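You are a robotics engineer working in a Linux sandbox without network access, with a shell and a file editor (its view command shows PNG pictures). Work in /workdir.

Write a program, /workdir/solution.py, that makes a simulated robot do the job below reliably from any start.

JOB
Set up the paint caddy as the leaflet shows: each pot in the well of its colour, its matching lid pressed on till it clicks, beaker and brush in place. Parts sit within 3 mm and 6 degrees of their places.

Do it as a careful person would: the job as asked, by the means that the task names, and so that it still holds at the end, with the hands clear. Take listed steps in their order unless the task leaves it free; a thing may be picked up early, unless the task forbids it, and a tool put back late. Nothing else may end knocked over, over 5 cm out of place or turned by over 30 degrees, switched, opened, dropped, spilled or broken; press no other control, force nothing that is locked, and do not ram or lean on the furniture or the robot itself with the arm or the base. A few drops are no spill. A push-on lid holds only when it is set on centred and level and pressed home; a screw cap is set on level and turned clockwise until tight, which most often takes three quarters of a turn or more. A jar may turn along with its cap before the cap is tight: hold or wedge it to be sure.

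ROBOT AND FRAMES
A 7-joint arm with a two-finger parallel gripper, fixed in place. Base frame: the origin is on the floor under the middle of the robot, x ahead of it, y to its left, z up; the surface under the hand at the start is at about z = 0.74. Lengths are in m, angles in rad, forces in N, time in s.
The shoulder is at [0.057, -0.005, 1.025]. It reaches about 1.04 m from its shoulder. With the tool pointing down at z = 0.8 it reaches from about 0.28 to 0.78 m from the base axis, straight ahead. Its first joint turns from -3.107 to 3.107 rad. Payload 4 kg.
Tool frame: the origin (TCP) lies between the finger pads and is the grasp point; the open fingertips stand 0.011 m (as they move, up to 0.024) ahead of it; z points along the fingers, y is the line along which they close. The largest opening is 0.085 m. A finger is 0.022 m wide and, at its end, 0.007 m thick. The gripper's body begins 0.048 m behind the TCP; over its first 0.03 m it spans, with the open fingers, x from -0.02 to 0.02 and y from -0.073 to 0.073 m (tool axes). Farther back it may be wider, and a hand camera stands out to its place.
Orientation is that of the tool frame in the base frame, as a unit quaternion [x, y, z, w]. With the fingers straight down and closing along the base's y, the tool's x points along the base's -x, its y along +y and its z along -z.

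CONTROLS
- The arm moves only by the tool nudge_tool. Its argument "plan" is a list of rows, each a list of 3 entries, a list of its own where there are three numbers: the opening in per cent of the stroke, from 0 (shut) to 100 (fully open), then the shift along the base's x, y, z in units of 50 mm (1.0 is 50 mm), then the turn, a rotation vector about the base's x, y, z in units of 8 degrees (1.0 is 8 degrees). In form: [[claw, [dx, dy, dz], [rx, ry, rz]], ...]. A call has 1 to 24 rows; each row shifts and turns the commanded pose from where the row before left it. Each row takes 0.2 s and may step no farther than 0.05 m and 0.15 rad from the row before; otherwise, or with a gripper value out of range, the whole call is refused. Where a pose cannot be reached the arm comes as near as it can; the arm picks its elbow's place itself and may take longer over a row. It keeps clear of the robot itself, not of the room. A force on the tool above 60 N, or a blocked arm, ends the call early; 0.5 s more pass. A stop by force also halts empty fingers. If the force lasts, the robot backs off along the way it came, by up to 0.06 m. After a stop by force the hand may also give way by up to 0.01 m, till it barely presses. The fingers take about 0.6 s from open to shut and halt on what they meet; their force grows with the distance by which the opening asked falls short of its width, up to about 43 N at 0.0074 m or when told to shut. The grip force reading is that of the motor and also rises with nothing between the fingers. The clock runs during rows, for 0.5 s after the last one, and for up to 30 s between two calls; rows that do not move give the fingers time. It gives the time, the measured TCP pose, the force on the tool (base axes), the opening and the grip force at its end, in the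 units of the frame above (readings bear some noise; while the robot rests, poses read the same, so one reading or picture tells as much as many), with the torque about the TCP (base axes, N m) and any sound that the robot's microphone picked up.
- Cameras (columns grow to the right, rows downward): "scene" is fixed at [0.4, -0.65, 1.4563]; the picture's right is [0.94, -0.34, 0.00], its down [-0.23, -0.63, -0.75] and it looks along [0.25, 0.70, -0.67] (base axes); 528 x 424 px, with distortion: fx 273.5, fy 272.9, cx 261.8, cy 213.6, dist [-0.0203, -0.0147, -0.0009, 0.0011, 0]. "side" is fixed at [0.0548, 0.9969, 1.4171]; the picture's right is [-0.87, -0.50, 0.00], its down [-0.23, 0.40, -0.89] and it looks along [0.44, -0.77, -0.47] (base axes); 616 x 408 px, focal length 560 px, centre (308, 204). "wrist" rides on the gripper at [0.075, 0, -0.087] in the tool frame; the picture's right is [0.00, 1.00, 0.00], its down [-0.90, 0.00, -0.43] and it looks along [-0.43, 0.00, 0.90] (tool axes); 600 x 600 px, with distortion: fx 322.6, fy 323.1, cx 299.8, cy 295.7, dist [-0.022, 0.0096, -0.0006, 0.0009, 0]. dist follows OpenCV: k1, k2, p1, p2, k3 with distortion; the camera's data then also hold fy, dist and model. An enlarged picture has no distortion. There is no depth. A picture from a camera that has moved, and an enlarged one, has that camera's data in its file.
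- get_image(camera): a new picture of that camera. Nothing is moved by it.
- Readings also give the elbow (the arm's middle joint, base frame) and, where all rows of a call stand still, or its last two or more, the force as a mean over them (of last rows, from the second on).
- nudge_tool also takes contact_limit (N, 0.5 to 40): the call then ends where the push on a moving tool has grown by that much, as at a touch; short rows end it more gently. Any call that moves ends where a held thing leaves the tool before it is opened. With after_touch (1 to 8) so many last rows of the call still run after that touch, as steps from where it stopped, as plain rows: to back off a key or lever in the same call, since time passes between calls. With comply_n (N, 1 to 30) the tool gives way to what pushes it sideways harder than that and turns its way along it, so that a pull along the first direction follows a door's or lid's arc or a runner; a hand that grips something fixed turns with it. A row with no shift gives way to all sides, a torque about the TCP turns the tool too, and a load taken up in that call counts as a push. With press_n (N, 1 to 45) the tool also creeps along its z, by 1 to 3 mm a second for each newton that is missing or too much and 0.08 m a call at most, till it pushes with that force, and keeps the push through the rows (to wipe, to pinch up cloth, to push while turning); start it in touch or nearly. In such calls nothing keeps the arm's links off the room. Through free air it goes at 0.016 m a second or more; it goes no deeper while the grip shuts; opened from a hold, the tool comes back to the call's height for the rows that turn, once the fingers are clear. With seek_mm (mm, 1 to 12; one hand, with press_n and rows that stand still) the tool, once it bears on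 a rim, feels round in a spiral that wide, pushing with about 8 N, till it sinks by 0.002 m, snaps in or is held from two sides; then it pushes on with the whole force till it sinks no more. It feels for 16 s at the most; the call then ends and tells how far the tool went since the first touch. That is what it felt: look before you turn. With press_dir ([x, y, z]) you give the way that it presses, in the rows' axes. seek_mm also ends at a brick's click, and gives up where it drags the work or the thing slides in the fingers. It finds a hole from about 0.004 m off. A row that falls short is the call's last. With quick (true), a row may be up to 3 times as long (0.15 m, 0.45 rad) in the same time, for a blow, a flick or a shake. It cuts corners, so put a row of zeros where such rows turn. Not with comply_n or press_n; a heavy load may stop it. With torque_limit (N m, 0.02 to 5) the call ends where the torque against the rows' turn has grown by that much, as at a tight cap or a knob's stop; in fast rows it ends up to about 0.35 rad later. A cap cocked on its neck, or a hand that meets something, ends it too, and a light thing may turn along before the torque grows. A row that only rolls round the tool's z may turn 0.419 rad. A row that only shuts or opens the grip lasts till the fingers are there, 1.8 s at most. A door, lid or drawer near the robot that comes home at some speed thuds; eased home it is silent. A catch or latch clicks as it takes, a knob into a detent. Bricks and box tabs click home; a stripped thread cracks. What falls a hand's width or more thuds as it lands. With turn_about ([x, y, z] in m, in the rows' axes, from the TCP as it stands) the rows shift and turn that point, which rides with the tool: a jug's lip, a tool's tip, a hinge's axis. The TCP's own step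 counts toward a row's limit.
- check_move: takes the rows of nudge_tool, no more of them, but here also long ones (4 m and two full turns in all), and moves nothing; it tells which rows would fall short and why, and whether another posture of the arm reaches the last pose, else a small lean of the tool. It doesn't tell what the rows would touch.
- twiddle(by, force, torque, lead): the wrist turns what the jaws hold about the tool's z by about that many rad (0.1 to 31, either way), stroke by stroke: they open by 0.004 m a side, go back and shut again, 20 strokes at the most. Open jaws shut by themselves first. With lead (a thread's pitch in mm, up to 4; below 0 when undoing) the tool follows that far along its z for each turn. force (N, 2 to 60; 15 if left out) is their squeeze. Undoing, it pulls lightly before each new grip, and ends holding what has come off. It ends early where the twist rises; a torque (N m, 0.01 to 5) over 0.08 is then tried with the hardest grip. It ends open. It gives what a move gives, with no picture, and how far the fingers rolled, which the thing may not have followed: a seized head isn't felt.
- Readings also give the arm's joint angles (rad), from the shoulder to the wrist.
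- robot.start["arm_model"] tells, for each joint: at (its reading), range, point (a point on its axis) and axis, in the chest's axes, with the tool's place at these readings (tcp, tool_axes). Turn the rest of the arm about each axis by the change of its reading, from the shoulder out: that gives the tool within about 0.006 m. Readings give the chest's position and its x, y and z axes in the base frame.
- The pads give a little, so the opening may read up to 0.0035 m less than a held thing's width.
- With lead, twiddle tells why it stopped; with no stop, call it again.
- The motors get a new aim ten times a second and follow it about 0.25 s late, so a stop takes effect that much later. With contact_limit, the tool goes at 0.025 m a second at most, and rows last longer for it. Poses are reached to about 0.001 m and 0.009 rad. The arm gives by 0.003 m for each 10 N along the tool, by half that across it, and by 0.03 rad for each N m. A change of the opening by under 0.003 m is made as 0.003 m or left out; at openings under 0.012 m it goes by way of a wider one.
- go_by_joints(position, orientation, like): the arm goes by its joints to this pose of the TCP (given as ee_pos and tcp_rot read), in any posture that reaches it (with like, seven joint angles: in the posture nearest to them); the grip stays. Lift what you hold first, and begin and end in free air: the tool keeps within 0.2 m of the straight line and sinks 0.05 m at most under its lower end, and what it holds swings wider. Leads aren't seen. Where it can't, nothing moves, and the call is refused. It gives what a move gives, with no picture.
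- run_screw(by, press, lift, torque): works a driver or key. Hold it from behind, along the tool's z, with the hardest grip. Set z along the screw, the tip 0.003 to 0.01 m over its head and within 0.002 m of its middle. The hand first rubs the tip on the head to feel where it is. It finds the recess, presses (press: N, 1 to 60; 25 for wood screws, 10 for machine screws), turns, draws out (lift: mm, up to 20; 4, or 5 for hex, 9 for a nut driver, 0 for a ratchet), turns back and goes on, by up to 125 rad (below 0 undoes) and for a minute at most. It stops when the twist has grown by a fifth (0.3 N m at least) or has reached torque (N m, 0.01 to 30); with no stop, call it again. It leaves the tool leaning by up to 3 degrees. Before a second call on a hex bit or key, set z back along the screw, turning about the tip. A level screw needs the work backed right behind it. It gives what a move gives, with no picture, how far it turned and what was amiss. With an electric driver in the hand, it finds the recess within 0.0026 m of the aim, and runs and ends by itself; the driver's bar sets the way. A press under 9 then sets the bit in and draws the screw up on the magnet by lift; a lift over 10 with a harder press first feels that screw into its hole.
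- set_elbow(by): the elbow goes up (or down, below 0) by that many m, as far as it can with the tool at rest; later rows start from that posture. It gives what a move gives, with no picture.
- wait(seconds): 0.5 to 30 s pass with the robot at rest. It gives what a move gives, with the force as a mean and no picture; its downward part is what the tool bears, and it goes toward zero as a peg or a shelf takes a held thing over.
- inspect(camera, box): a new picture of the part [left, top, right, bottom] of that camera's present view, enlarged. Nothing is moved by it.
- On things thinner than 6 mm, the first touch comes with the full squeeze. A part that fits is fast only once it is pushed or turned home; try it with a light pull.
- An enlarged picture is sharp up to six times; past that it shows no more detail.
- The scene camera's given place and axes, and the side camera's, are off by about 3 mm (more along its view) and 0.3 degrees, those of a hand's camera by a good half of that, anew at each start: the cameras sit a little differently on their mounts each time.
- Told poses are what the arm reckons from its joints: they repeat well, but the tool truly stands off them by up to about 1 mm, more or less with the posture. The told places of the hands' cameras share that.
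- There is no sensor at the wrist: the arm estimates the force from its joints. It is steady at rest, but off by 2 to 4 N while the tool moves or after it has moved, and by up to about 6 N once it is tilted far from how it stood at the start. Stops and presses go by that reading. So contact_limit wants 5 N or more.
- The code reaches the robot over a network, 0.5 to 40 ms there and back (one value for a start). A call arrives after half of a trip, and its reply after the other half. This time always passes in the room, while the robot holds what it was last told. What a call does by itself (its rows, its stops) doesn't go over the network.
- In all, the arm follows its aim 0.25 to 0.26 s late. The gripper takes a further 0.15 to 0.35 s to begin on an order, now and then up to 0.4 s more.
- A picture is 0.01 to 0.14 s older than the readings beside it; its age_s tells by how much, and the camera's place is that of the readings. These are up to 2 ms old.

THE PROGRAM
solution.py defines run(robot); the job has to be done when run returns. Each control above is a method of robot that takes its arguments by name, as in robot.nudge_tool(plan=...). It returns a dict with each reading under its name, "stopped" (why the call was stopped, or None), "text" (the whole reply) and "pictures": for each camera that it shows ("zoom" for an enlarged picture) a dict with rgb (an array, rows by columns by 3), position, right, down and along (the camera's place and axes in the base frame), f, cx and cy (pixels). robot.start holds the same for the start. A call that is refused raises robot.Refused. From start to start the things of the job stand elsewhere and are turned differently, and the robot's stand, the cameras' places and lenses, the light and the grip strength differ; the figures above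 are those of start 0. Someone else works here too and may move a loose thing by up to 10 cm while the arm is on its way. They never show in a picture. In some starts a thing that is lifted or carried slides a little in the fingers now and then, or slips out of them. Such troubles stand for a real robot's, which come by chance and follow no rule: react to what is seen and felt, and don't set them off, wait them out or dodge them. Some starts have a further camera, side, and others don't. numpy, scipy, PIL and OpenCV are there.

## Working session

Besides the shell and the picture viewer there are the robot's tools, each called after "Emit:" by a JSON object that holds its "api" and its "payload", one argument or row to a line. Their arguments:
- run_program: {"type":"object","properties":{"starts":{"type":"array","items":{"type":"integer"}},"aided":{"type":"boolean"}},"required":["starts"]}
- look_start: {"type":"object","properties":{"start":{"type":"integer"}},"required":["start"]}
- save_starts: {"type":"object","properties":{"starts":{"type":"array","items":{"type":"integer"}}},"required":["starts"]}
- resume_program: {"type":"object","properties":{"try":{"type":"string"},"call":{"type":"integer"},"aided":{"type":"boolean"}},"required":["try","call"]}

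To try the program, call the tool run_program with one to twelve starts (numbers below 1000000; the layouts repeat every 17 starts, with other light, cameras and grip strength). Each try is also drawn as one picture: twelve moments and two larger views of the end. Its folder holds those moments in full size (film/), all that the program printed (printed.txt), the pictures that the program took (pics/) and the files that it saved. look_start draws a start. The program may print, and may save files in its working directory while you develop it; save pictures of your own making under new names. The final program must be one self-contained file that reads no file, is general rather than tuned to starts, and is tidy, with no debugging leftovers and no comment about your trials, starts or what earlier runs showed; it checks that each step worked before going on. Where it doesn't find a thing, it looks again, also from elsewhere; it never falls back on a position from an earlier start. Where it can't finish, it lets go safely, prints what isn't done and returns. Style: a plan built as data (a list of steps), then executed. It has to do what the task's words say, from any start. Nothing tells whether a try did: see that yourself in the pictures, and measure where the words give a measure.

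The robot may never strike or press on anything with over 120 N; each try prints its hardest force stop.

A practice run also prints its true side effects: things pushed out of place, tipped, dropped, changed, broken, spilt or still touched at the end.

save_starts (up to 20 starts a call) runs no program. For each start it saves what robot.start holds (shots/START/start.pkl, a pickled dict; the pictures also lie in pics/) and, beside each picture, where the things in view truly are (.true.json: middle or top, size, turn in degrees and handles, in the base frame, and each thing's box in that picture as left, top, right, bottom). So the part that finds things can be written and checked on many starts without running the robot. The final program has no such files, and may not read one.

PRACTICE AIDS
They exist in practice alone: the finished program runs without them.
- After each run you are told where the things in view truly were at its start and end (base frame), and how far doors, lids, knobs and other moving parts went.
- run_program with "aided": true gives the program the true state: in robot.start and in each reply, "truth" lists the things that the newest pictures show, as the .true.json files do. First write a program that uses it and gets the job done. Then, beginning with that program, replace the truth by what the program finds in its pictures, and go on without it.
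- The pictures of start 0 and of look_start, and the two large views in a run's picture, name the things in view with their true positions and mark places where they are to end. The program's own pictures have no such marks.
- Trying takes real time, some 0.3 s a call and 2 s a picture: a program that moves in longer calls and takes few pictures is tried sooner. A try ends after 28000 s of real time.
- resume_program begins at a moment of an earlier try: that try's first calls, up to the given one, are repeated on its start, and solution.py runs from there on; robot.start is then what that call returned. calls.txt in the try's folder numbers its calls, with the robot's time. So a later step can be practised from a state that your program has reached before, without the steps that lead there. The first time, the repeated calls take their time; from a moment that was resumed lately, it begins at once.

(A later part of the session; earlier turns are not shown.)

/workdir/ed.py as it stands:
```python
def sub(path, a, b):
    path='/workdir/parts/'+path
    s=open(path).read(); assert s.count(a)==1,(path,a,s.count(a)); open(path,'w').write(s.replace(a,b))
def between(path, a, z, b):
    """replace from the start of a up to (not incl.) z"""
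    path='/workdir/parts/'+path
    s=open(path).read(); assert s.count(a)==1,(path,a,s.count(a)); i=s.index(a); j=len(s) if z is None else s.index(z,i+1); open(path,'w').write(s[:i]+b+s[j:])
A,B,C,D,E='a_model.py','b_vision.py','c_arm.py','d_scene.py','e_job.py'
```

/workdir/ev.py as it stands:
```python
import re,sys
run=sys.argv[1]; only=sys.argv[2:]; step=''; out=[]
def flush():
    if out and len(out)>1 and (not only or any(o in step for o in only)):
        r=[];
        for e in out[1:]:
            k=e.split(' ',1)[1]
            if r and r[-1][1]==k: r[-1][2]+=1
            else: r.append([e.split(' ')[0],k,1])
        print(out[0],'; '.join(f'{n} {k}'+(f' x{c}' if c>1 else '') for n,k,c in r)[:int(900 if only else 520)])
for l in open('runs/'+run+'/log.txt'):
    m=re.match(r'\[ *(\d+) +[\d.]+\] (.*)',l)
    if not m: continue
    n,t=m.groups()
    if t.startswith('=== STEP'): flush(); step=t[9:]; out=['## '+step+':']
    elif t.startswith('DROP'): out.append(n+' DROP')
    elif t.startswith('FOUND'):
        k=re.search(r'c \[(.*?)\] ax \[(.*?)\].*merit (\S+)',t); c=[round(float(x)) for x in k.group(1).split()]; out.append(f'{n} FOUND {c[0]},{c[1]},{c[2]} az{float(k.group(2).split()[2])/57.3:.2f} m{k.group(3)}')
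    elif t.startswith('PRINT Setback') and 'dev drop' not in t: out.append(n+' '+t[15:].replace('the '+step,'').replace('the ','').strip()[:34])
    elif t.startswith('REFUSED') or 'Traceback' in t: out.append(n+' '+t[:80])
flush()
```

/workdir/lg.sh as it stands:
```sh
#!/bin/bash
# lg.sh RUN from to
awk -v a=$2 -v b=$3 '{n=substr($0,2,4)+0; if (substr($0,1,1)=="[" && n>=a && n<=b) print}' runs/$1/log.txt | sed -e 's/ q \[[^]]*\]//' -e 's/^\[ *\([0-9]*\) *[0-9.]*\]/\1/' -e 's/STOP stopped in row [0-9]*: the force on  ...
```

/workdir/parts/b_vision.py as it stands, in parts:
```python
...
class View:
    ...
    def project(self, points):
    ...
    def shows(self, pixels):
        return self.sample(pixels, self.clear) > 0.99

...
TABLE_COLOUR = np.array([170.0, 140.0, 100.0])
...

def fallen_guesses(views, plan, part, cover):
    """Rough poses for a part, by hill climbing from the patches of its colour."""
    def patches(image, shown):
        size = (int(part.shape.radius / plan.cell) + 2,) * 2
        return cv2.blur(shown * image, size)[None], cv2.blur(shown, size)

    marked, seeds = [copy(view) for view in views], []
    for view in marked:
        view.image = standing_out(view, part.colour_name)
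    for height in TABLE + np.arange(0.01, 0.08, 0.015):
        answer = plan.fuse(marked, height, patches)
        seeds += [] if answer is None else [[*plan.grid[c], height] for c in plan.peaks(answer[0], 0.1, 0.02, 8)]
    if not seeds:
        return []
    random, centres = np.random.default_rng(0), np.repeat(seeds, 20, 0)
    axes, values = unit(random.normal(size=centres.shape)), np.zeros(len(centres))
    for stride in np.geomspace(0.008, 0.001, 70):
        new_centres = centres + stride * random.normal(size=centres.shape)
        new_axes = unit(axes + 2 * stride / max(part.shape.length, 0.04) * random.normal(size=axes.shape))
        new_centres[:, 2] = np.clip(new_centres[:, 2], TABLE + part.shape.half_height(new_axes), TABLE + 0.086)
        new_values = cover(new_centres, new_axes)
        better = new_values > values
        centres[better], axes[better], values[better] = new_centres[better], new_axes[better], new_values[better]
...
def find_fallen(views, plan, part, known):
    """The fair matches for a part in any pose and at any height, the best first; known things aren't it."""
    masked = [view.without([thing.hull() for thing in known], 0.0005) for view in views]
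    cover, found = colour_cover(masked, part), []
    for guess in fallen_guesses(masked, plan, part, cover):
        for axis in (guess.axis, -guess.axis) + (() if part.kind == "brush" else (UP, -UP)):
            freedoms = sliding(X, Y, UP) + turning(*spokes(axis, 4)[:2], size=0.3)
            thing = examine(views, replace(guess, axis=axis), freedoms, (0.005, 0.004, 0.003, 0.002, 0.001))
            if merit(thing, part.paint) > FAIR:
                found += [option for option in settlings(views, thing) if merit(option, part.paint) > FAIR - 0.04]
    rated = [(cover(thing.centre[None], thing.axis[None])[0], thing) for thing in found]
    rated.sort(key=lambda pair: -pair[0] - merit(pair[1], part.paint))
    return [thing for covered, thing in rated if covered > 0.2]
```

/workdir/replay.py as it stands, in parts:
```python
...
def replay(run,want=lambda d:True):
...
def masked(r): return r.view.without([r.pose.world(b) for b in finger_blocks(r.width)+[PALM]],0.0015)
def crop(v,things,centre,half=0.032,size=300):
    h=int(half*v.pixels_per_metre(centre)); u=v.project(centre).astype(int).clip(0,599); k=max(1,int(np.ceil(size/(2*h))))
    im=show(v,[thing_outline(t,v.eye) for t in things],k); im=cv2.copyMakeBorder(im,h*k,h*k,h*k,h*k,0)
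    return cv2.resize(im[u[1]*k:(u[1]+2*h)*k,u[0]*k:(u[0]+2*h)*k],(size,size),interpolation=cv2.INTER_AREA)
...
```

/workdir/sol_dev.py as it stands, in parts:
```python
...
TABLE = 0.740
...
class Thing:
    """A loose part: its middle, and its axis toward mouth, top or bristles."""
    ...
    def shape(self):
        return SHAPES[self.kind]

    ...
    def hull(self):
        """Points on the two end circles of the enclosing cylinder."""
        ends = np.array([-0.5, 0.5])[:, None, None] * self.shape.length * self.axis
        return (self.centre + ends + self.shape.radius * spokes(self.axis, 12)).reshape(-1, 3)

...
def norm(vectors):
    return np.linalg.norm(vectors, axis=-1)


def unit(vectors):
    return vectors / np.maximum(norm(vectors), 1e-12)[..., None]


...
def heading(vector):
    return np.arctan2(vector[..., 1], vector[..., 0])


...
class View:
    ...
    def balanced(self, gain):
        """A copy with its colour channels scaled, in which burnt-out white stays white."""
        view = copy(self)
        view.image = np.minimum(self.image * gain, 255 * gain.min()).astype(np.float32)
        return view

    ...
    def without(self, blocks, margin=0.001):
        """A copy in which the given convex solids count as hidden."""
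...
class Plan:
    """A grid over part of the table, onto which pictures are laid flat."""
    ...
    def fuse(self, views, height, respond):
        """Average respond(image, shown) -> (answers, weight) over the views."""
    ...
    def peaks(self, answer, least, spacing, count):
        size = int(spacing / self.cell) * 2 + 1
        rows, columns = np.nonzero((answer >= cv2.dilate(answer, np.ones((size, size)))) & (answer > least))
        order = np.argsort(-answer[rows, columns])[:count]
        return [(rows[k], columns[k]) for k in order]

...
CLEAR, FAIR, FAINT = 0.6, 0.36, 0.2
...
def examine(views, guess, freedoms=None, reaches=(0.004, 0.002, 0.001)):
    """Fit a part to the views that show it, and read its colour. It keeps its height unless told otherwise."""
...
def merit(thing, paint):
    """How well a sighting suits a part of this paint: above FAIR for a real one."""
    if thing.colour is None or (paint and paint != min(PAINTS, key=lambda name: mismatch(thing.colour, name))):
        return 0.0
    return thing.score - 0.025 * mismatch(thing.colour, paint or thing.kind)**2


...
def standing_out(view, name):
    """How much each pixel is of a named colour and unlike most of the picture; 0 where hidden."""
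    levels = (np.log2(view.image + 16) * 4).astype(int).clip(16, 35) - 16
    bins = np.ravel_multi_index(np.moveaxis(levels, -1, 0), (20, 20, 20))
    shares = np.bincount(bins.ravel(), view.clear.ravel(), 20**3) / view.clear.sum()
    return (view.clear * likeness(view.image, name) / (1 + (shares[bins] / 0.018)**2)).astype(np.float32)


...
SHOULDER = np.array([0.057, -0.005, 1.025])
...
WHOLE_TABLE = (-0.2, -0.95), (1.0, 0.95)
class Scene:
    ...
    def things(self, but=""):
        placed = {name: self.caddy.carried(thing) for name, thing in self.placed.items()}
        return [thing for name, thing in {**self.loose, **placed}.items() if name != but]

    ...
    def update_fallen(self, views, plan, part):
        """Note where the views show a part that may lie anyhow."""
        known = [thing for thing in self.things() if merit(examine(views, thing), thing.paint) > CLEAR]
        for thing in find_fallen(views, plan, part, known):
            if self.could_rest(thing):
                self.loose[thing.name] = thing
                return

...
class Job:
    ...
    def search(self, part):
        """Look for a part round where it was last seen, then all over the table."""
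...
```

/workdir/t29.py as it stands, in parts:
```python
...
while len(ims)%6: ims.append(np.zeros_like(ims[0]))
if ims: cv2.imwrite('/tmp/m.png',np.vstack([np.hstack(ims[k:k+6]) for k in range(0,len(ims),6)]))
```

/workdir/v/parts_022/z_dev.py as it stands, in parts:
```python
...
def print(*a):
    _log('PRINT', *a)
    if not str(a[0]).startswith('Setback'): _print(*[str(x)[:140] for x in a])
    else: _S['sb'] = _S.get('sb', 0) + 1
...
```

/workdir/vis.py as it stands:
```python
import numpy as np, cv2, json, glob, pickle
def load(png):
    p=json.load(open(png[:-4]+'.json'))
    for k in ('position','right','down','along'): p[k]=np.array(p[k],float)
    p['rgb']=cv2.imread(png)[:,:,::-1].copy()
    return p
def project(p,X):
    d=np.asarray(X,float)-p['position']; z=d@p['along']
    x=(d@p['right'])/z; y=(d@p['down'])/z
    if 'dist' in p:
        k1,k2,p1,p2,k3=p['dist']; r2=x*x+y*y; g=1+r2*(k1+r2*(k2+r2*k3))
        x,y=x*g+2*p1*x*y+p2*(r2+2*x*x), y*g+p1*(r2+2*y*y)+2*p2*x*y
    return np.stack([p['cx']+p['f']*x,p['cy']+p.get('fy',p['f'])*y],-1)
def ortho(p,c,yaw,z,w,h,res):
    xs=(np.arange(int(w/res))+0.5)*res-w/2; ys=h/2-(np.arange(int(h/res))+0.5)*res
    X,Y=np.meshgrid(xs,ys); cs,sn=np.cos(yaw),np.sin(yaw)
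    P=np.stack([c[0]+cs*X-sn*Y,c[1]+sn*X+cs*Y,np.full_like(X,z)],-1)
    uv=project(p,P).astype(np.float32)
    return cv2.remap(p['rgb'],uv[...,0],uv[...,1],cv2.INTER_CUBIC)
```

```bash
cd /workdir; for s in 44 48 53 60; do echo "--- $s"; python3 ev.py 022_start$s; done; cat summ.py | head -40
```

```text
--- 44
## turmeric pot: 29 DROP; 39 FOUND 691,266,759 az0.00 m0.75; 53 needs another grip
## paprika pot: 84 DROP; 97 FOUND 718,42,762 az-1.00 m0.67; 100 isn't where it was seen; 110 FOUND 718,41,763 az-1.00 m0.50; 113 isn't where it was seen; 123 FOUND 717,42,763 az-1.00 m0.73; 129 fingers stopped short of; 139 FOUND 718,41,763 az-1.00 m0.65; 145 fingers stopped short of; 155 FOUND 719,41,760 az-1.00 m0.63; 158 isn't where it was seen; 169 FOUND 717,41,763 az-1.00 m0.69; 175 fingers stopped short of; 185 FOUND 718,42,761 az-1.00 m0.61; 188 isn't where it was seen
## cinnamon pot: 207 DROP; 220 FOUND 860,217,759 az0.00 m0.47; 240 needs another grip; 251 FOUND 466,-286,759 az0.00 m0.56; 265 needs another grip
## charcoal pot: 331 DROP; 341 FOUND 691,272,763 az1.00 m0.78
## turmeric lid: 367 DROP; 383 FOUND 727,-343,747 az-1.00 m0.92; 397 needs another grip; 404 FOUND 478,-277,760 az0.00 m0.54; 417 needs another grip; 424 FOUND 538,-229,747 az1.00 m0.41
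## cinnamon lid: 464 arm was stopped in row 8: held thi; 472 FOUND 549,-285,747 az1.00 m0.58
## charcoal lid: 559 DROP; 578 FOUND 786,-205,747 az1.00 m0.71; 594 needs another grip; 601 FOUND 476,-280,760 az0.00 m0.45; 615 needs another grip; 622 FOUND 539,-231,747 az1.00 m0.80
## beaker: 663 DROP; 679 FOUND 801,-60,765 az0.00 m0.46; 693 needs another grip
## paprika pot: 744 FOUND 718,42,777 az1.00 m0.33; 746 isn't where it was seen; 753 FOUND 716,45,785 az-0.89 m0.35; 755 isn't where it was seen; 762 FOUND 716,44,786 az-0.85 m0.37; 764 isn't where it was seen; 814 can't be found
--- 48
## paprika pot: 47 DROP; 64 FOUND 619,-16,784 az-0.47 m0.59; 88 needs another grip; 99 FOUND 523,340,763 az1.00 m0.83
## spinach pot: 144 DROP; 157 FOUND 544,45,787 az0.43 m0.66
## beetroot pot: 188 DROP; 198 FOUND 707,164,763 az1.00 m0.79
## charcoal pot: 224 DROP; 279 FOUND -47,-352,763 az-1.00 m0.39; 283 isn't where it was seen; 320 REFUSED go_by_joints it found no way there; nothing moved; 320 it found no way there; nothing mov; 329 FOUND -76,-119,759 az0.00 m0.57; 331 isn't where it was seen; 343 arm fell short; 347 REFUSED go_by_joints it found no way there; nothing moved; 347 it found no way there; nothing mov; 351 REFUSED go_by_joints it found no way there; nothing moved; 351 it found no way there; nothing mov; 355 REFUSED go_by_joints it found no way there; 
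## turmeric lid: 358 REFUSED go_by_joints it found no way there; nothing moved; 358 it found no way there; nothing mov; 361 REFUSED go_by_joints it found no way there; nothing moved; 361 it found no way there; nothing mov; 364 REFUSED go_by_joints it found no way there; nothing moved; 364 it found no way there; nothing mov; 367 REFUSED go_by_joints it found no way there; nothing moved; 367 it found no way there; nothing mov; 370 REFUSED go_by_joints it found no way there; nothing moved; 370 it found no way there; nothing mov; 373 R
## paprika lid: 382 REFUSED go_by_joints it found no way there; nothing moved; 382 it found no way there; nothing mov; 385 REFUSED go_by_joints it found no way there; nothing moved; 385 it found no way there; nothing mov; 388 REFUSED go_by_joints it found no way there; nothing moved; 388 it found no way there; nothing mov; 391 REFUSED go_by_joints it found no way there; nothing moved; 391 it found no way there; nothing mov; 394 REFUSED go_by_joints it found no way there; nothing moved; 394 it found no way there; nothing mov; 397 R
## cinnamon lid: 406 REFUSED go_by_joints it found no way there; nothing moved; 406 it found no way there; nothing mov; 409 REFUSED go_by_joints it found no way there; nothing moved; 409 it found no way there; nothing mov; 412 REFUSED go_by_joints it found no way there; nothing moved; 412 it found no way there; nothing mov; 415 REFUSED go_by_joints it found no way there; nothing moved; 415 it found no way there; nothing mov; 418 REFUSED go_by_joints it found no way there; nothing moved; 418 it found no way there; nothing mov; 421 R
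## spinach lid: 430 REFUSED go_by_joints it found no way there; nothing moved; 430 it found no way there; nothing mov; 433 REFUSED go_by_joints it found no way there; nothing moved; 433 it found no way there; nothing mov; 436 REFUSED go_by_joints it found no way there; nothing moved; 436 it found no way there; nothing mov; 439 REFUSED go_by_joints it found no way there; nothing moved; 439 it found no way there; nothing mov; 442 REFUSED go_by_joints it found no way there; nothing moved; 442 it found no way there; nothing mov; 445 R
## beetroot lid: 454 REFUSED go_by_joints it found no way there; nothing moved; 454 it found no way there; nothing mov; 457 REFUSED go_by_joints it found no way there; nothing moved; 457 it found no way there; nothing mov; 460 REFUSED go_by_joints it found no way there; nothing moved; 460 it found no way there; nothing mov; 463 REFUSED go_by_joints it found no way there; nothing moved; 463 it found no way there; nothing mov; 466 REFUSED go_by_joints it found no way there; nothing moved; 466 it found no way there; nothing mov; 469 R
## beaker: 478 REFUSED go_by_joints it found no way there; nothing moved; 478 it found no way there; nothing mov; 481 REFUSED go_by_joints it found no way there; nothing moved; 481 it found no way there; nothing mov; 484 REFUSED go_by_joints it found no way there; nothing moved; 484 it found no way there; nothing mov; 487 REFUSED go_by_joints it found no way there; nothing moved; 487 it found no way there; nothing mov; 490 REFUSED go_by_joints it found no way there; nothing moved; 490 it found no way there; nothing mov; 493 R
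## brush: 502 REFUSED go_by_joints it found no way there; nothing moved; 502 it found no way there; nothing mov; 505 REFUSED go_by_joints it found no way there; nothing moved; 505 it found no way there; nothing mov; 508 REFUSED go_by_joints it found no way there; nothing moved; 508 it found no way there; nothing mov; 511 REFUSED go_by_joints it found no way there; nothing moved; 511 it found no way there; nothing mov; 514 REFUSED go_by_joints it found no way there; nothing moved; 514 it found no way there; nothing mov; 517 R
--- 53
## turmeric pot: 29 DROP; 42 FOUND 624,-429,763 az1.00 m0.84
## cinnamon pot: 87 DROP; 100 FOUND 406,-434,787 az0.36 m0.61; 115 doesn't show in fingers x2
## spinach pot: 150 DROP; 164 FOUND 392,-551,795 az1.00 m0.79
## paprika lid: 248 DROP; 258 FOUND 282,-654,747 az1.00 m0.60
## cinnamon lid: 289 DROP; 303 FOUND 414,-489,779 az-1.00 m0.69; 318 needs another grip; 329 FOUND 526,-137,747 az-1.00 m0.56; 343 needs another grip; 351 FOUND 563,-182,760 az0.00 m0.62; 364 needs another grip; 371 FOUND 567,-233,747 az1.00 m0.57
## spinach lid: 402 DROP; 418 FOUND 540,-665,747 az-1.00 m0.93; 418 there is no way to grip x7
## charcoal lid: 451 DROP; 461 FOUND 423,-485,779 az-1.00 m0.66; 467 fingers stopped short of; 475 FOUND 423,-485,779 az-1.00 m0.69; 481 fingers stopped short of; 489 FOUND 423,-486,779 az-1.00 m0.76; 501 needs another grip; 510 FOUND 530,-112,747 az-1.00 m0.70; 525 needs another grip; 537 FOUND 559,-180,760 az0.00 m0.66; 539 isn't where it was seen; 547 FOUND 559,-180,760 az0.00 m0.62; 549 isn't where it was seen; 557 FOUND 559,-180,760 az0.00 m0.65; 559 isn't where it was seen
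## beaker: 569 DROP; 585 FOUND 271,-485,765 az0.00 m0.53; 595 arm fell short x8
--- 60
## paprika pot: 47 DROP; 60 FOUND 585,170,795 az1.00 m0.79
## spinach pot: 106 DROP; 119 FOUND 702,136,759 az0.00 m0.62; 131 needs another grip; 139 FOUND 533,443,763 az1.00 m0.76
## beetroot pot: 166 DROP; 225 FOUND 739,494,759 az0.00 m0.51; 239 needs another grip x2
## charcoal pot: 283 DROP
## cinnamon lid: 352 DROP; 365 FOUND 517,-37,757 az-0.39 m0.37; 365 there is no way to grip x7
## spinach lid: 373 DROP; 383 FOUND 581,162,779 az-1.00 m0.84; 385 there is no way to grip x7
## charcoal lid: 415 DROP; 429 FOUND 518,51,779 az-1.00 m0.76; 431 isn't where it was seen; 438 FOUND 518,51,779 az-1.00 m0.80; 440 isn't where it was seen; 447 FOUND 518,51,780 az-1.00 m0.76; 449 isn't where it was seen; 456 FOUND 518,51,779 az-1.00 m0.81; 458 isn't where it was seen; 465 FOUND 518,51,779 az-1.00 m0.81; 467 isn't where it was seen; 474 FOUND 518,51,779 az-1.00 m0.79; 476 isn't where it was seen; 483 FOUND 518,51,779 az-1.00 m0.74; 485 isn't where it was seen
## brush: 512 DROP; 522 FOUND 437,327,747 az0.00 m0.66; 540 isn't seen in its place
## charcoal pot: 562 FOUND 554,47,789 az0.05 m0.58; 574 needs another grip; 582 FOUND 376,439,763 az1.00 m0.78; 600 caught on an edge x2
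## cinnamon lid: 640 there is no way to grip x8
## spinach lid: 640 there is no way to grip x8
## charcoal lid: 653 FOUND 508,41,779 az-1.00 m0.66; 657 isn't where it was seen; 667 FOUND 508,41,779 az-1.00 m0.60; 670 isn't where it was seen; 677 FOUND 508,41,779 az-1.00 m0.59; 680 isn't where it was seen; 690 FOUND 508,41,779 az-1.00 m0.33; 693 isn't where it was seen; 703 FOUND 508,41,779 az-1.00 m0.60; 706 isn't where it was seen; 716 FOUND 508,41,779 az-1.00 m0.60; 719 isn't where it was seen; 729 FOUND 508,41,779 az-1.00 m0.61; 732 isn't where it was seen; 742 FOUND 508,41,779 az-1.00 m0.54; 745 isn't where it was seen
import re,sys,numpy as np
vec=lambda s:np.array([float(x) for x in s.split()])
for run in sys.argv[1:]:
    L=open(run+'/log.txt').read().split('\n'); print('##',run)
    S={k:[] for k in ('sight','held','caddy','check','short','F','mv')}; step=''; h0=None; ev=[]; Q=[]
    for l in L:
        n=l[1:4].strip()
        if m:=re.search(r'STEP (.*)',l): step=m.group(1)
        elif m:=re.search(r'sight .*merit (\S+)',l): S['sight'].append((float(m.group(1)),n))
        elif m:=re.search(r'\] (held0|held ) .*c \[(.*?)\] ax \[(.*?)\] sc (\S+)',l):
            h=(vec(m.group(2)),vec(m.group(3)))
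            if m.group(1)=='held0': h0=h
            else:
                S['held'].append((float(m.group(4)),n)); d=h[0]-h0[0]; a=np.linalg.norm(h[1]-h0[1])
                if np.linalg.norm(d)>1.5 or a>2: ev.append(f'{n} {step} slid {np.round(d,1)} {a:.0f}deg sc {m.group(4)}')
        elif m:=re.search(r'caddy (\w+) .*sc (\S+)',l):
            S['caddy'].append((float(m.group(2)),n))
            if m.group(1)!='True': ev.append(f'{n} caddy lost')
        elif m:=re.search(r'check (\w+) .*',l):
            k=re.search(r'array\(\[(.*?)\]\), (\S+)\)',l)
            if m.group(1)=='True': S['check'].append((float(k.group(2)),n)); S['mv'].append((-round(np.linalg.norm(vec(k.group(1).replace(',',' '))),1),n))
            else: ev.append(f'{n} {step} check failed')
        elif m:=re.search(r'lower short (\S+)',l): S['short'].append(m.group(1))
        elif m:=re.search(r' F \[(.*?)\].* q \[(.*?)\]',l):
            S['F'].append((-round(np.linalg.norm(vec(m.group(1)))),n)); Q.append(vec(m.group(2)))
            if 'STOP' in l and 'changed by as much' not in l: ev.append(f'{n} {step} '+l[l.index('STOP'):][:60])
            if re.search(r'\] (thud|crack|\w*knock)',l[l.index(' q '):]): ev.append(f'{n} {step} heard '+l[l.index(' q '):].split(']')[1][:20])
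        elif re.search('PRINT|SEARCH|ASIDE|REFUSED|press False|sight None|Traceback',l): ev.append(f'{n} {step}: '+l[13:90])
    print('  lows:',{k:sorted(S[k])[:2] for k in ('sight','held','caddy','check','mv','F')}.__repr__().replace("'",'').replace('np.float64',''))
    Q=np.array(Q[2:]); print('  short',' '.join(S['short']),'| q',Q.min(0),Q.max(0))
    for e in ev: print('   ',e)
```

```bash
cd /workdir; ./lg.sh 022_start53 585 612; grep -n " q " runs/022_start53/log.txt | awk -F'[][]' '{print}' | sed -n '/\[59[0-9] /p' | cut -c1-220 | head; echo; ./lg.sh 022_start53 416 420;  ./lg.sh 022_start53 461 468; ./lg.sh 022_start53 100 125
```

```text
585 fallen 7 
585 FOUND beaker c [ 271.3 -485.4 765. ] ax [-12.8 -55.8 0. ] sc 0.71 merit 0.53
585 best_grip [ 266.7 -491.7 778.6] tw -59 pi -33.0 ro 0.0 reach 92 strain 10.8
586 nudge 8 p [ 238.7 -528.8 849.5] F [ 0. -0.7 1.4] w 64.0 g 0 
587 sight beaker c [ 271.6 -484.7 765. ] ax [-13. -55.8 0. ] sc 0.71 merit 0.52
588 nudge 2 p [ 250.3 -515.9 824.8] F [-2.1 -0.7 1.1] w 64.0 g 0 
589 sight beaker c [ 271.5 -485.2 765. ] ax [-13.1 -55.8 0. ] sc 0.72 merit 0.55
589 grip [ 266.9 -491.4 778.6] tw -59 pi -33.0 ro 0.0 reach 93
590 nudge 11 G p [ 267.1 -491.2 778.5] F [-3.4 -0.4 1.1] w 64.0 g 0 
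591 nudge 1 p [ 267. -491.4 779.2] F [-0.8 0.4 0.9] w 50.4 g 42 
591 seat None
591 ASIDE
591 rest 7.2 [ 552.2 -166.6 778.7] tw -46 pi 57.1 ro 0.0 reach 139 beaker c [ 558.4 -179.3 771. ] ax [ 0. -0. 57.3] sc 0.72 merit 
592 nudge 5 p [ 266.7 -492. 876.7] F [ 0. 0.3 -0.8] w 50.4 g 42 
593 nudge 24 p [ 536.6 -209. 876.5] F [-1.4 -1.3 2. ] w 50.4 g 42 
594 nudge 6 p [ 551.6 -165.8 876.2] F [-3. -1.1 1.5] w 50.4 g 42 
595 nudge 4 p [ 557.7 -167.1 818.2] F [-0.6 0.3 32. ] w 50.0 g 41 
595 PRINT Setback: the arm fell short
596 nudge 3 p [ 557.9 -167.1 818.1] F [-0.4 0.3 32.1] w 50.0 g 41 
596 UNTANGLE
597 nudge 3 p [ 551.9 -166.7 846.1] F [-0.9 2.2 -0.3] w 50.0 g 41 
598 nudge 1 p [ 552.4 -166.1 859.5] F [0.6 0.3 1.8] w 50.0 g 41 
599 nudge 10 p [ 513.5 -153.5 1050.9] F [-1.4 -0.1 0.5] w 50.0 g 41 
600 go_by 0 p [ 494.7 -146.5 1079.8] F [-1.6 0.6 0.6] w 50.0 g 42 
600 seat None
600 ASIDE
600 rest 7.2 [ 552.2 -166.6 778.7] tw -46 pi 57.1 ro 0.0 reach 139 beaker c [ 558.4 -179.3 771. ] ax [ 0. -0. 57.3] sc 0.72 merit 
601 nudge 19 p [ 552.4 -166.4 860.8] F [-1.1 -0.7 2.1] w 50.0 g 41 
602 nudge 3 p [ 553.5 -167. 817.8] F [-1.1 1.7 33.4] w 50.0 g 41 
602 PRINT Setback: the arm fell short
603 nudge 3 p [ 553.7 -167. 817.8] F [-1. 1.6 33.2] w 50.0 g 41 
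603 UNTANGLE
604 nudge 3 p [ 551.5 -167.1 845.6] F [-2. 0.1 1. ] w 50.0 g 41 
605 nudge 1 p [ 551.2 -167.5 860.1] F [-1.6 0.3 1.1] w 50.0 g 41 
606 nudge 10 p [ 513.8 -153.5 1050.5] F [-0.8 0.6 -0.7] w 50.0 g 40 
607 go_by 0 p [ 494.6 -148.1 1079.8] F [-0.4 0.6 0.6] w 50.0 g 41 
607 ASIDE
607 rest 7.2 [ 552.2 -166.6 778.7] tw -46 pi 57.1 ro 0.0 reach 139 beaker c [ 558.4 -179.3 771. ] ax [ 0. -0. 57.3] sc 0.72 merit 
608 nudge 19 p [ 552.3 -165.9 860.2] F [-1.2 0.3 1.7] w 50.0 g 41 
609 nudge 3 p [ 553.1 -167. 817.7] F [-1.5 1.8 34.2] w 50.0 g 41 
609 PRINT Setback: the arm fell short
610 nudge 3 p [ 552.9 -166.9 817.7] F [-1.6 1.7 34. ] w 50.0 g 41 
610 UNTANGLE
611 nudge 3 p [ 551.6 -166.8 846. ] F [-0.7 -0.6 1.9] w 50.0 g 41 
612 nudge 1 p [ 551.7 -166.7 859.9] F [-1.3 0.9 0.1] w 50.0 g 41 
838:[590  903.4]   nudge 11 G p [ 267.1 -491.2  778.5] F [-3.4 -0.4  1.1] w 64.0 g 0 q [-1.2  1.1  0.5  1.1 -0.8  1.6 -0.4]  
839:[591  905.0]   nudge 1  p [ 267.  -491.4  779.2] F [-0.8  0.4  0.9] w 50.4 g 42 q [-1.2  1.1  0.5  1.1 -0.8  1.6 -0.4]  
843:[592  907.0]   nudge 5  p [ 266.7 -492.   876.7] F [ 0.   0.3 -0.8] w 50.4 g 42 q [-1.2  1.   0.5  1.  -0.8  1.7 -0.5]  
844:[593  912.3]   nudge 24  p [ 536.6 -209.   876.5] F [-1.4 -1.3  2. ] w 50.4 g 42 q [ 0.7  0.9  1.1  2.  -0.2  0.2 -1. ]  
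845:[594  914.0]   nudge 6  p [ 551.6 -165.8  876.2] F [-3.  -1.1  1.5] w 50.4 g 42 q [ 0.9  1.1  1.2  2.1 -0.2  0.1 -1.1]  
846:[595  915.4]   nudge 4  p [ 557.7 -167.1  818.2] F [-0.6  0.3 32. ] w 50.0 g 41 q [ 0.9  1.3  1.1  2.1 -0.3  0.  -1.2]  
848:[596  916.5]   nudge 3  p [ 557.9 -167.1  818.1] F [-0.4  0.3 32.1] w 50.0 g 41 q [ 0.9  1.3  1.1  2.1 -0.3  0.  -1.2]  
850:[597  917.6]   nudge 3  p [ 551.9 -166.7  846.1] F [-0.9  2.2 -0.3] w 50.0 g 41 q [ 0.9  1.2  1.1  2.1 -0.3  0.  -1.1]  
851:[598  918.3]   nudge 1  p [ 552.4 -166.1  859.5] F [0.6 0.3 1.8] w 50.0 g 41 q [ 0.9  1.1  1.2  2.1 -0.3  0.1 -1.1]  
852:[599  920.9]   nudge 10  p [ 513.5 -153.5 1050.9] F [-1.4 -0.1  0.5] w 50.0 g 41 q [ 0.9  0.4  1.3  1.7 -0.1  0.9 -0.8]  

417 nudge 15 p [ 510.4 -523. 908.2] F [-0.8 1. 0.5] w 84.7 g 0 
418 FOUND spinach lid c [ 539.9 -664.8 746.8] ax [ 0. 0. -57.3] sc 0.94 merit 0.93
418 PRINT Setback: there is no way to grip the spinach lid
418 PRINT Setback: there is no way to grip the spinach lid
418 PRINT Setback: there is no way to grip the spinach lid
418 PRINT Setback: there is no way to grip the spinach lid
418 PRINT Setback: there is no way to grip the spinach lid
418 PRINT Setback: there is no way to grip the spinach lid
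418 PRINT Setback: there is no way to grip the spinach lid
418 === STEP beetroot lid
418 best_grip [ 73.7 -625.7 764.6] tw 0 pi 0.0 ro 0.0 reach 102 strain 6.5
419 nudge 17 p [ 73.6 -625. 848.8] F [ 0.7 1.2 -0.4] w 53.9 g 0 
420 sight beetroot lid c [ 74.4 -626.1 746.8] ax [ 0. 0. 57.3] sc 0.75 merit 0.72
461 fallen 36 
461 FOUND charcoal lid c [ 423.1 -485.2 778.8] ax [ 0. 0. -57.3] sc 0.76 merit 0.66
461 best_grip [ 424.2 -483.8 797.8] tw 105 pi -7.0 ro 0.0 reach 93 strain 74.4
462 nudge 14 p [ 430.1 -475.4 882.4] F [-1.6 0.6 0.9] w 53.9 g 0 
463 sight charcoal lid c [ 423. -485.4 778.8] ax [ 0. 0. -57.3] sc 0.67 merit 0.54
464 nudge 2 p [ 426.7 -482.1 826.2] F [-2.1 2.5 3.6] w 53.9 g 1 
465 sight charcoal lid c [ 422.3 -485.3 778.8] ax [ 0. 0. -57.3] sc 0.64 merit 0.47
465 grip [ 423.4 -483.9 797.8] tw 105 pi -7.0 ro 0.0 reach 93
466 nudge 6 G p [ 427. -482.5 826.2] F [-2. 1.6 2.7] w 53.9 g 1 TOUCH
467 nudge 2 p [ 429.2 -474.5 881.6] F [-1. 1. -0.6] w 53.9 g 0 
467 PRINT Setback: the fingers stopped short of the charcoal lid
467 SEARCH charcoal lid [ 0.4 -0.5 0.8]
468 nudge 1 p [ 429.2 -474.6 881.6] F [-1. 1.1 -0.5] w 84.7 g 0 
100 fallen 5 
100 FOUND cinnamon pot c [ 405.7 -434.1 787.1] ax [-47.7 24.2 20.7] sc 0.64 merit 0.61
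101 nudge 7 p [ 378.9 -396.6 879.5] F [-1.1 -0.1 0.7] w 85.1 g 0 
103 nudge 11 p [ 359.6 -442. 880. ] F [-0.9 0.7 0.3] w 85.1 g 0 
104 caddy True [ 434.2 -489.3 0.1] yaw 53.94 sc 0.94
104 caddy True [ 433.5 -489.4 -0.1] yaw 53.84 sc 0.94
104 check False cinnamon pot 
104 best_grip [ 391.4 -430.2 799.1] tw 36 pi 55.0 ro 0.0 reach 117 strain 21.1
105 nudge 10 p [ 324.6 -411.9 847.8] F [-1.9 -1.5 -0.2] w 52.5 g 0 
106 sight cinnamon pot c [ 405.3 -434.1 787.1] ax [-47.5 24.5 20.7] sc 0.88 merit 0.86
107 nudge 2 p [ 355.3 -420.4 824. ] F [-0.4 -1.9 1.4] w 52.5 g 0 
108 sight cinnamon pot c [ 405.2 -434. 787.1] ax [-47.6 24.4 20.7] sc 0.87 merit 0.84
108 grip [ 390.9 -430. 799.1] tw 36 pi 55.0 ro 0.0 reach 116
109 nudge 9 G p [ 391.3 -430.3 799. ] F [-1.8 -0.6 2. ] w 52.5 g 0 
110 nudge 1 p [ 391.2 -429.8 799.3] F [-1.5 -0.6 2. ] w 39.5 g 42 
111 nudge 4 p [ 391.1 -429.6 864.7] F [-1.5 -0.4 -0.1] w 39.5 g 41 
112 nudge 24 p [ 405.5 -441.2 866.6] F [-0.1 -0.7 0.1] w 39.5 g 42 
113 nudge 8 p [ 408.7 -443.1 866.8] F [-0.2 1. -0.5] w 39.5 g 41 
114 nudge 1 p [ 407.3 -441.6 859.7] F [0.1 0.6 1.1] w 39.5 g 42 
115 held0 cinnamon pot c [-1.6 0. 19. ] ax [-13.3 -0. -55.7] sc 0.87 merit 0.84
115 PRINT Setback: the cinnamon pot doesn't show in the fingers
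116 nudge 3 p [ 407.3 -441.6 859.4] F [0.2 0.5 1.1] w 39.5 g 42 
117 nudge 1 p [ 408.3 -441.9 859.1] F [-0.8 0. 0. ] w 39.5 g 41 
118 held0 cinnamon pot c [-1.6 0. 19. ] ax [-13.3 -0. -55.7] sc 0.87 merit 0.84
118 PRINT Setback: the cinnamon pot doesn't show in the fingers
119 nudge 3 p [ 408.2 -441.9 859.2] F [-0.8 0. 0.1] w 39.5 g 42 
119 ASIDE
119 rest 1.1 [ 494.7 -255.4 781.1] tw -15 pi -13.4 ro 0.0 reach 148 cinnamon pot c [ 490.4 -251.2 763. ] ax [ 0. -0. 57.3] sc 0.87
120 nudge 18 p [ 495. -255.4 859. ] F [-1.1 -0.7 -0.5] w 39.2 g 41 
121 nudge 3 p [ 494.4 -255.5 806.7] F [-0.5 0.6 0.3] w 39.2 g 42 
122 nudge 11 G p [ 494.7 -255.7 784. ] F [-1.4 1. 1.2] w 39.2 g 41 TOUCH
123 nudge 1 p [ 494.7 -255.7 784. ] F [-0.9 0.8 0.8] w 50.8 g 0 
124 nudge 3 p [ 508.3 -269.3 867. ] F [-0.5 0.5 -0.3] w 50.8 g 0 
124 best_grip [ 490.4 -251.2 783.8] tw 0 pi 0.0 ro 0.0 reach 222 strain 0.2
125 nudge 4 p [ 490.5 -251.3 869. ] F [ 0.7 -0.1 -0.7] w 50.8 g 0 
```

```bash
cd /workdir; ./lg.sh 022_start48 222 282 | grep -v nudge; ./lg.sh 022_start60 164 226 | grep -v nudge; cat t22.py; cat dev.py | head -60
```

```text
224 DROP charcoal pot [592. 81.4 864.9] tw -0 pi 14.3 ro 0.0 reach 231
226 PRINT Setback: dev drop
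227 SEARCH charcoal pot [0.6 0. 0.8]
234 fallen 0
240 fallen 0
240 UNTANGLE
243 go_by 0 p [ 494.5 136.8 1080.2] F [-0.3 -0.2 -1.2] w 84.8 g 0 
261 fallen 0
279 fallen 2 
279 FOUND charcoal pot c [ -46.7 -352. 763. ] ax [ 0. 0. -57.3] sc 0.41 merit 0.39
279 best_grip [ -52.6 -361.6 785.3] tw -15 pi -42.0 ro 0.0 reach 99 strain 4.6
166 DROP beetroot pot [485.8 251.2 864.7] tw -0 pi 34.9 ro 0.2 reach 81
168 PRINT Setback: dev drop
169 SEARCH beetroot pot [0.5 0.2 0.8]
170 UNTANGLE
173 go_by 0 p [ 467.7 202. 1080.5] F [-0.1 0.9 0.3] w 85.2 g 0 
179 fallen 0
185 fallen 0
204 fallen 0
204 UNTANGLE
207 go_by 0 p [ -22.6 -458.7 1080.5] F [-0.4 -0.8 0.4] w 85.2 g 0 
225 fallen 5 
225 FOUND beetroot pot c [739.1 493.6 759. ] ax [-38.4 42.5 0. ] sc 0.52 merit 0.51
225 best_grip [734. 489. 773.3] tw 6 pi 28.0 ro 0.0 reach 31 strain 5.3
from replay import *
from multiprocessing import Pool
def one(c):
    run,ns,g,t=c; t=Thing(**t); rs=list(replay(run,lambda d:d['n'] in ns).values()); vs=[masked(r).balanced(g) for r in rs]; sc=rs[0].scene; sc.loose.pop(t.name,None); plan=Plan.around(t.centre+[0.03,0.02,0],0.25)
    known=[u for u in sc.things() if merit(examine(vs,u),u.paint)>CLEAR]; t0=time.time()
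    F=[f for f in find_fallen(vs,plan,t,known) if sc.could_rest(f)]; cov=colour_cover([v.without([u.hull() for u in known],0.0005) for v in vs],t)
    d=lambda f:'%.0fmm %.0f° m%.2f c%.2f'%(1000*norm(f.centre-t.centre),np.degrees(angle_between(f.axis,t.axis)),merit(f,f.paint),cov(f.centre[None],f.axis[None])[0])
    other=[f for f in F if norm(f.centre-t.centre)>0.015]
    return f"{t.name[:4]}{t.kind[0]} "+('MISS' if not F else d(F[0]))+(' [%s]'%d(other[0]) if other else '')
if __name__=='__main__': print(' | '.join(Pool(2).map(one,pickle.load(open('fall.pkl','rb')))))
import glob, json, os, time, sys
src=''.join(open(f).read() for f in sorted(glob.glob('/workdir/parts/[a-y]*.py')))
open('/workdir/sol_dev.py','w').write(src)
from sol_dev import *
from vis import load
from montage import montage
np.set_printoptions(precision=4,suppress=True,linewidth=170)
_al=np.array([-0.43,0,0.9028]); MOUNT=np.column_stack([Y,np.cross(_al,Y),_al])
def camera_pose(picture):
    u, _, vt = np.linalg.svd(np.column_stack([picture[k] for k in ("right", "down", "along")]))
    return np.array(picture["position"], float), u @ vt
def told_view(p):
    v=View(p,Pose(np.zeros(3),0.0)); v.eye,v.axes=camera_pose(p); return v
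def wview(f,opening=0.085):
    v=told_view(load(f)); R=v.axes@MOUNT.T; p=v.eye-R@CAMERA; v.tool=(p,R)
    return v.without([b@R.T+p for b in finger_blocks(opening)+[PALM]],0.0015)
def show(v,outs=(),k=1):
    im=v.picture['rgb'][:,:,::-1].astype(np.float32); im[v.clear<0.5]=im[v.clear<0.5]*0.7+(60,0,0); im=im.clip(0,255).astype(np.uint8)
    im=cv2.resize(im,None,fx=k,fy=k,interpolation=cv2.INTER_CUBIC)
    for o in outs:
        for u,w in (v.project(o.points)+0.5)*k-0.5: cv2.circle(im,(int(u*16),int(w*16)),10,(255,255,0),-1,cv2.LINE_AA,4)
    return im
def survey_set(run):
    fs=sorted(glob.glob(run+'/pics/*_wrist.png'))[1:]
    return [wview(f) for f in fs],json.load(open(run+'/truth.json'))
```

```bash
cd /workdir; export OMP_NUM_THREADS=1; cat > t30.py <<'EOF'
from replay import *
ims=[]
for run,lo,hi,name,c,ax in (('runs/022_start48',227,280,'charcoal pot',[.541,.403,.759],None),('runs/022_start60',169,226,'beetroot pot',[.739,.4936,.759],[-38.4,42.5,0])):
    R=replay(run,lambda d:lo<=d['n']<=hi); c=np.array(c); out=[]
    print(run,[ (k,np.round(1000*t.centre[:2]).tolist()) for k,t in list(R.values())[0].scene.loose.items() if norm(t.centre-c)<0.1])
    for n,r in R.items():
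        v=masked(r); u=v.project(c)
        if v.shows(u[None,None])[0,0]:
            out.append((n,u.astype(int).tolist(),round(float(norm(v.eye-c)),2)))
            ims.append(crop(v,[],c,0.06,200))
    print(out)
while len(ims)%7: ims.append(np.zeros_like(ims[0]))
cv2.imwrite('/tmp/m.png',np.vstack([np.hstack(ims[k:k+7]) for k in range(0,len(ims),7)]))
EOF
python3 t30.py
```

```text
runs/022_start48 []
[(230, [21, 373], 0.37), (240, [222, 503], 0.39), (247, [584, 197], 0.55), (249, [390, 105], 0.45), (251, [159, 117], 0.47), (273, [187, 323], 0.51), (275, [370, 315], 0.49), (277, [540, 384], 0.61)]
runs/022_start60 []
[(219, [192, 179], 0.55), (221, [431, 183], 0.56)]
```

View /tmp/m.png

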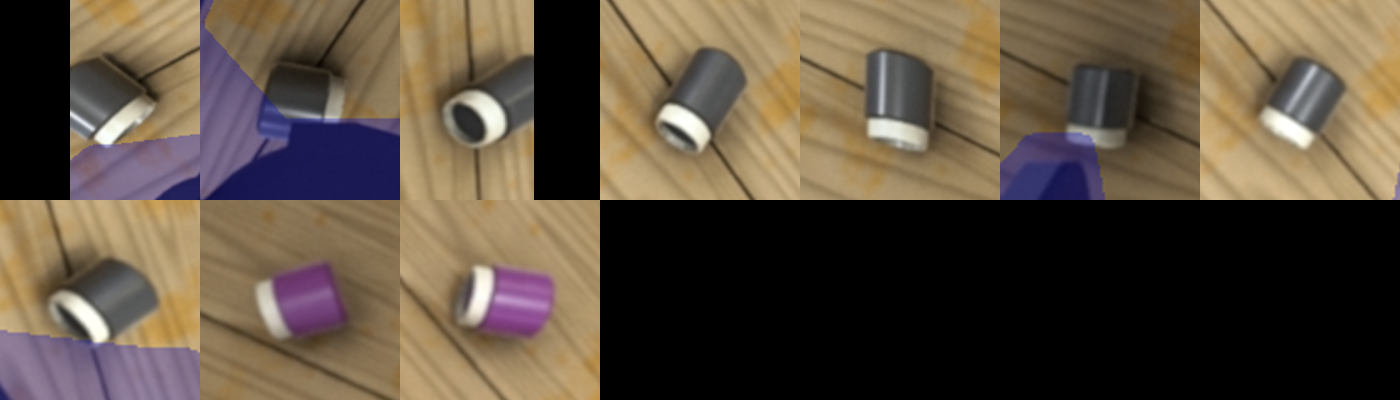

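```bash
cd /workdir; export OMP_NUM_THREADS=1; cat > t31.py <<'EOF'
from replay import *
import sol_dev as S
run='runs/022_start48'; c=np.array([.541,.403,.759])
for lo,hi in ((244,261),(262,279)):
    rs=list(replay(run,lambda d:lo<=d['n']<=hi).values()); vs=[masked(r).balanced(r.gain) for r in rs]; sc=rs[-1].scene
    part=Thing('pot',np.zeros(3),paint='charcoal'); plan=Plan(*WHOLE_TABLE)
    known=[u for u in sc.things() if merit(examine(vs,u),u.paint)>CLEAR]
    m=[v.without([u.hull() for u in known],0.0005) for v in vs]
    def patches(image, shown):
        size = (int(part.shape.radius / plan.cell) + 2,) * 2
        return cv2.blur(shown * image, size)[None], cv2.blur(shown, size)
    marked=[copy(v) for v in m]
    for v in marked: v.image=standing_out(v,'charcoal')
    a=plan.fuse(marked,TABLE+0.025,patches)[0]
    pk=plan.peaks(a,0.1,0.02,400)
    print(len(pk),[(k,round(float(a[p]),2)) for k,p in enumerate(pk) if norm(plan.grid[p]-c[:2])<0.03],[(np.round(plan.grid[p],2).tolist(),round(float(a[p]),2)) for p in pk[:8]])
    flat=plan.fuse(m,TABLE,lambda im,sh:(np.moveaxis(im*sh[...,None],-1,0),sh))
    im=np.hstack([np.moveaxis(flat,0,-1)[:,:,::-1],np.dstack([a*255]*3)]).clip(0,255).astype(np.uint8)
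    cv2.imwrite('/tmp/m%d.png'%lo,cv2.resize(im,None,fx=0.45,fy=0.45,interpolation=cv2.INTER_AREA))
cv2.imwrite('/tmp/m.png',np.hstack([cv2.imread('/tmp/m244.png'),cv2.imread('/tmp/m262.png')]))
# range of true places
P=[]
for f in glob.glob('shots/*/**/*.true.json',recursive=True)+glob.glob('shots/*/*.true.json'):
    d=json.load(open(f)); d=d if isinstance(d,list) else d.get('things',d)
    for t in d:
        if any(k in t['name'] for k in ('pot','lid','beaker','brush')) : P.append(t.get('middle') or t.get('top') or t.get('position'))
P=np.array([p for p in P if p is not None])[:,:2]; o=P-SHOULDER[:2]
print(P.min(0),P.max(0),norm(o).min(),norm(o).max(),np.degrees(heading(o)).min(),np.degrees(heading(o)).max())
EOF
python3 t31.py
```

```text
51 [(22, 0.58)] [([-0.03, -0.3], 0.78), ([-0.03, 0.31], 0.78), ([0.13, 0.0], 0.77), ([0.09, -0.06], 0.77), ([0.12, 0.03], 0.75), ([-0.08, 0.05], 0.75), ([-0.07, 0.16], 0.74), ([-0.06, 0.18], 0.74)]
61 [(12, 0.71)] [([0.18, 0.33], 0.94), ([0.03, -0.36], 0.91), ([0.18, -0.42], 0.91), ([0.17, -0.34], 0.9), ([0.03, 0.35], 0.9), ([-0.04, -0.35], 0.86), ([-0.03, -0.42], 0.85), ([0.12, 0.34], 0.84)]Traceback (most recent call last):
  File "/workdir/t31.py", line 27, in <module>
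    P=np.array([p for p in P if p is not None])[:,:2]; o=P-SHOULDER[:2]
      ~~~~~~~~~~~~~~~~~~~~~~~~~~~~~~~~~~~~~~~~~^^^^^^
IndexError: too many indices for array: array is 1-dimensional, but 2 were indexed
```

View /tmp/m.png

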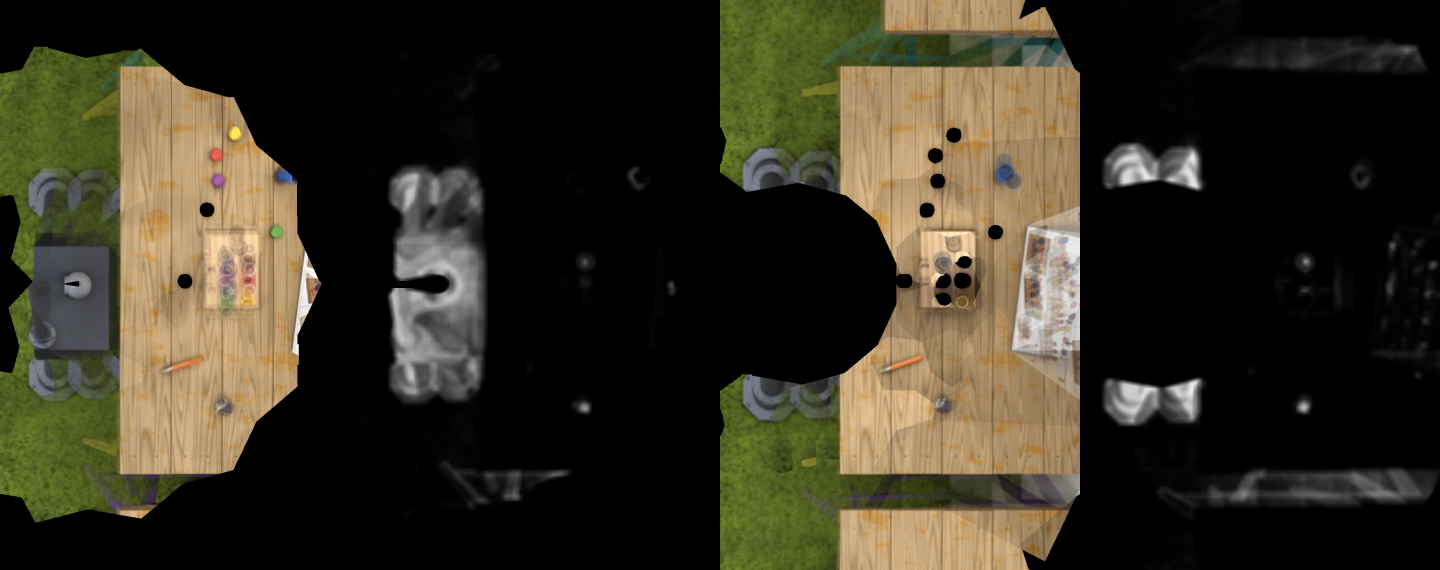

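```bash
cd /workdir; export OMP_NUM_THREADS=1; python3 t22.py > /tmp/before.txt; cat > e1.py <<'EOF'
from ed import *
between(B,'def fallen_guesses(views, plan, part, cover):','    random, centres = ','''def colour_patches(views, plan, part):
    """Points at which the views agree on a patch of the part's colour, with wood round it."""
    def mean_within(width):
        size = (int(width / plan.cell) + 2,) * 2
        return lambda image, shown: (cv2.blur(shown * image, size)[None], cv2.blur(shown, size))

    def marked(mark):
        copies = [copy(view) for view in views]
        for view in copies:
            view.image = mark(view).astype(np.float32)
        return copies

    wooden = marked(lambda view: norm(unit(view.image) - unit(TABLE_COLOUR)) < 0.13)
    wood = plan.fuse(wooden, TABLE, mean_within(0.12))
    coloured, points = marked(lambda view: standing_out(view, part.colour_name)), []
    for height in TABLE + np.arange(0.01, 0.08, 0.015):
        answer = plan.fuse(coloured, height, mean_within(part.shape.radius))
        if answer is not None and wood is not None:
            answer = answer[0] * np.clip(3 * wood[0] - 0.5, 0, 1)
            points += [[*plan.grid[cell], height] for cell in plan.peaks(answer, 0.1, 0.02, 10)]
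    return points


def fallen_guesses(seeds, part, cover):
    """Rough poses for a part, by hill climbing from points on it."""
    if not seeds:
        return []
''')
sub(B,'fallen_guesses(masked, plan, part, cover):\n        for axis','fallen_guesses(colour_patches(masked, plan, part), part, cover):\n        for axis')
EOF
PYTHONPATH=. python3 e1.py; python3 t22.py > /tmp/after.txt; python3 - <<'EOF'
a=open('/tmp/before.txt').read().strip().split(' | '); b=open('/tmp/after.txt').read().strip().split(' | ')
import re
bad=lambda s:'MISS' in s or int(re.search(r'(\d+)mm',s).group(1))>4 or int(re.search(r'(\d+)°',s).group(1))>15
print(sum(map(bad,a)),sum(map(bad,b)))
for k,(x,y) in enumerate(zip(a,b)):
    if bad(x) or bad(y): print(k,x,'->',y)
EOF
cat > t32.py <<'EOF'
from replay import *
run='runs/022_start48'
for lo,hi in ((244,261),(262,279)):
    rs=list(replay(run,lambda d:lo<=d['n']<=hi).values()); vs=[masked(r).balanced(r.gain) for r in rs]; sc=rs[-1].scene
    part=Thing('pot',np.zeros(3),paint='charcoal'); t0=time.time(); sc.update_fallen(vs,Plan(*WHOLE_TABLE),part); print(sc.loose.get(part.name),time.time()-t0)
    print(np.round(colour_patches(vs,Plan(*WHOLE_TABLE),part)[10:20],2)[:,:2].tolist())
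EOF
python3 t32.py
```

```text
9 9
3 cinnp 1mm 179° m0.49 c0.47 -> cinnp 1mm 179° m0.49 c0.47 [148mm 63° m0.41 c0.26]
5 beetp MISS -> beetp MISS
7 paprl 1mm 174° m0.72 c0.64 -> paprl 1mm 174° m0.72 c0.64
14 beetp MISS -> beetp MISS
24 spinl MISS -> spinl MISS
25 spinl 1mm 180° m0.82 c0.58 -> spinl 1mm 180° m0.82 c0.58
33 spinl 3mm 174° m0.67 c0.60 -> spinl 3mm 174° m0.67 c0.60
53 spinl 1mm 180° m0.60 c0.66 -> spinl 0mm 0° m0.60 c0.66
69 turml 1mm 179° m0.51 c0.41 -> turml 1mm 179° m0.52 c0.41
70 turml 2mm 0° m0.52 c0.42 -> turml 1mm 179° m0.47 c0.42
None 8.297456741333008
[[0.49, -0.25], [0.55, 0.41], [0.19, -0.05], [0.45, 0.63], [0.19, -0.0], [0.19, 0.07], [0.19, 0.3], [0.55, -0.08], [0.2, -0.28], [0.32, 0.63]]
Thing(kind='pot', centre=array([0.5401, 0.4023, 0.759 ]), axis=array([-0.9592, -0.2826,  0.    ]), paint='charcoal', score=np.float32(0.60712534), colour=array([96.3462, 94.5082, 95.2822], dtype=float32)) 5.743672847747803
[[0.18, 0.32], [0.18, -0.33], [0.55, 0.41], [0.49, -0.26], [0.19, -0.41], [0.55, -0.08], [0.19, 0.4], [0.55, 0.0], [0.72, 0.63], [0.81, 0.7]]
```

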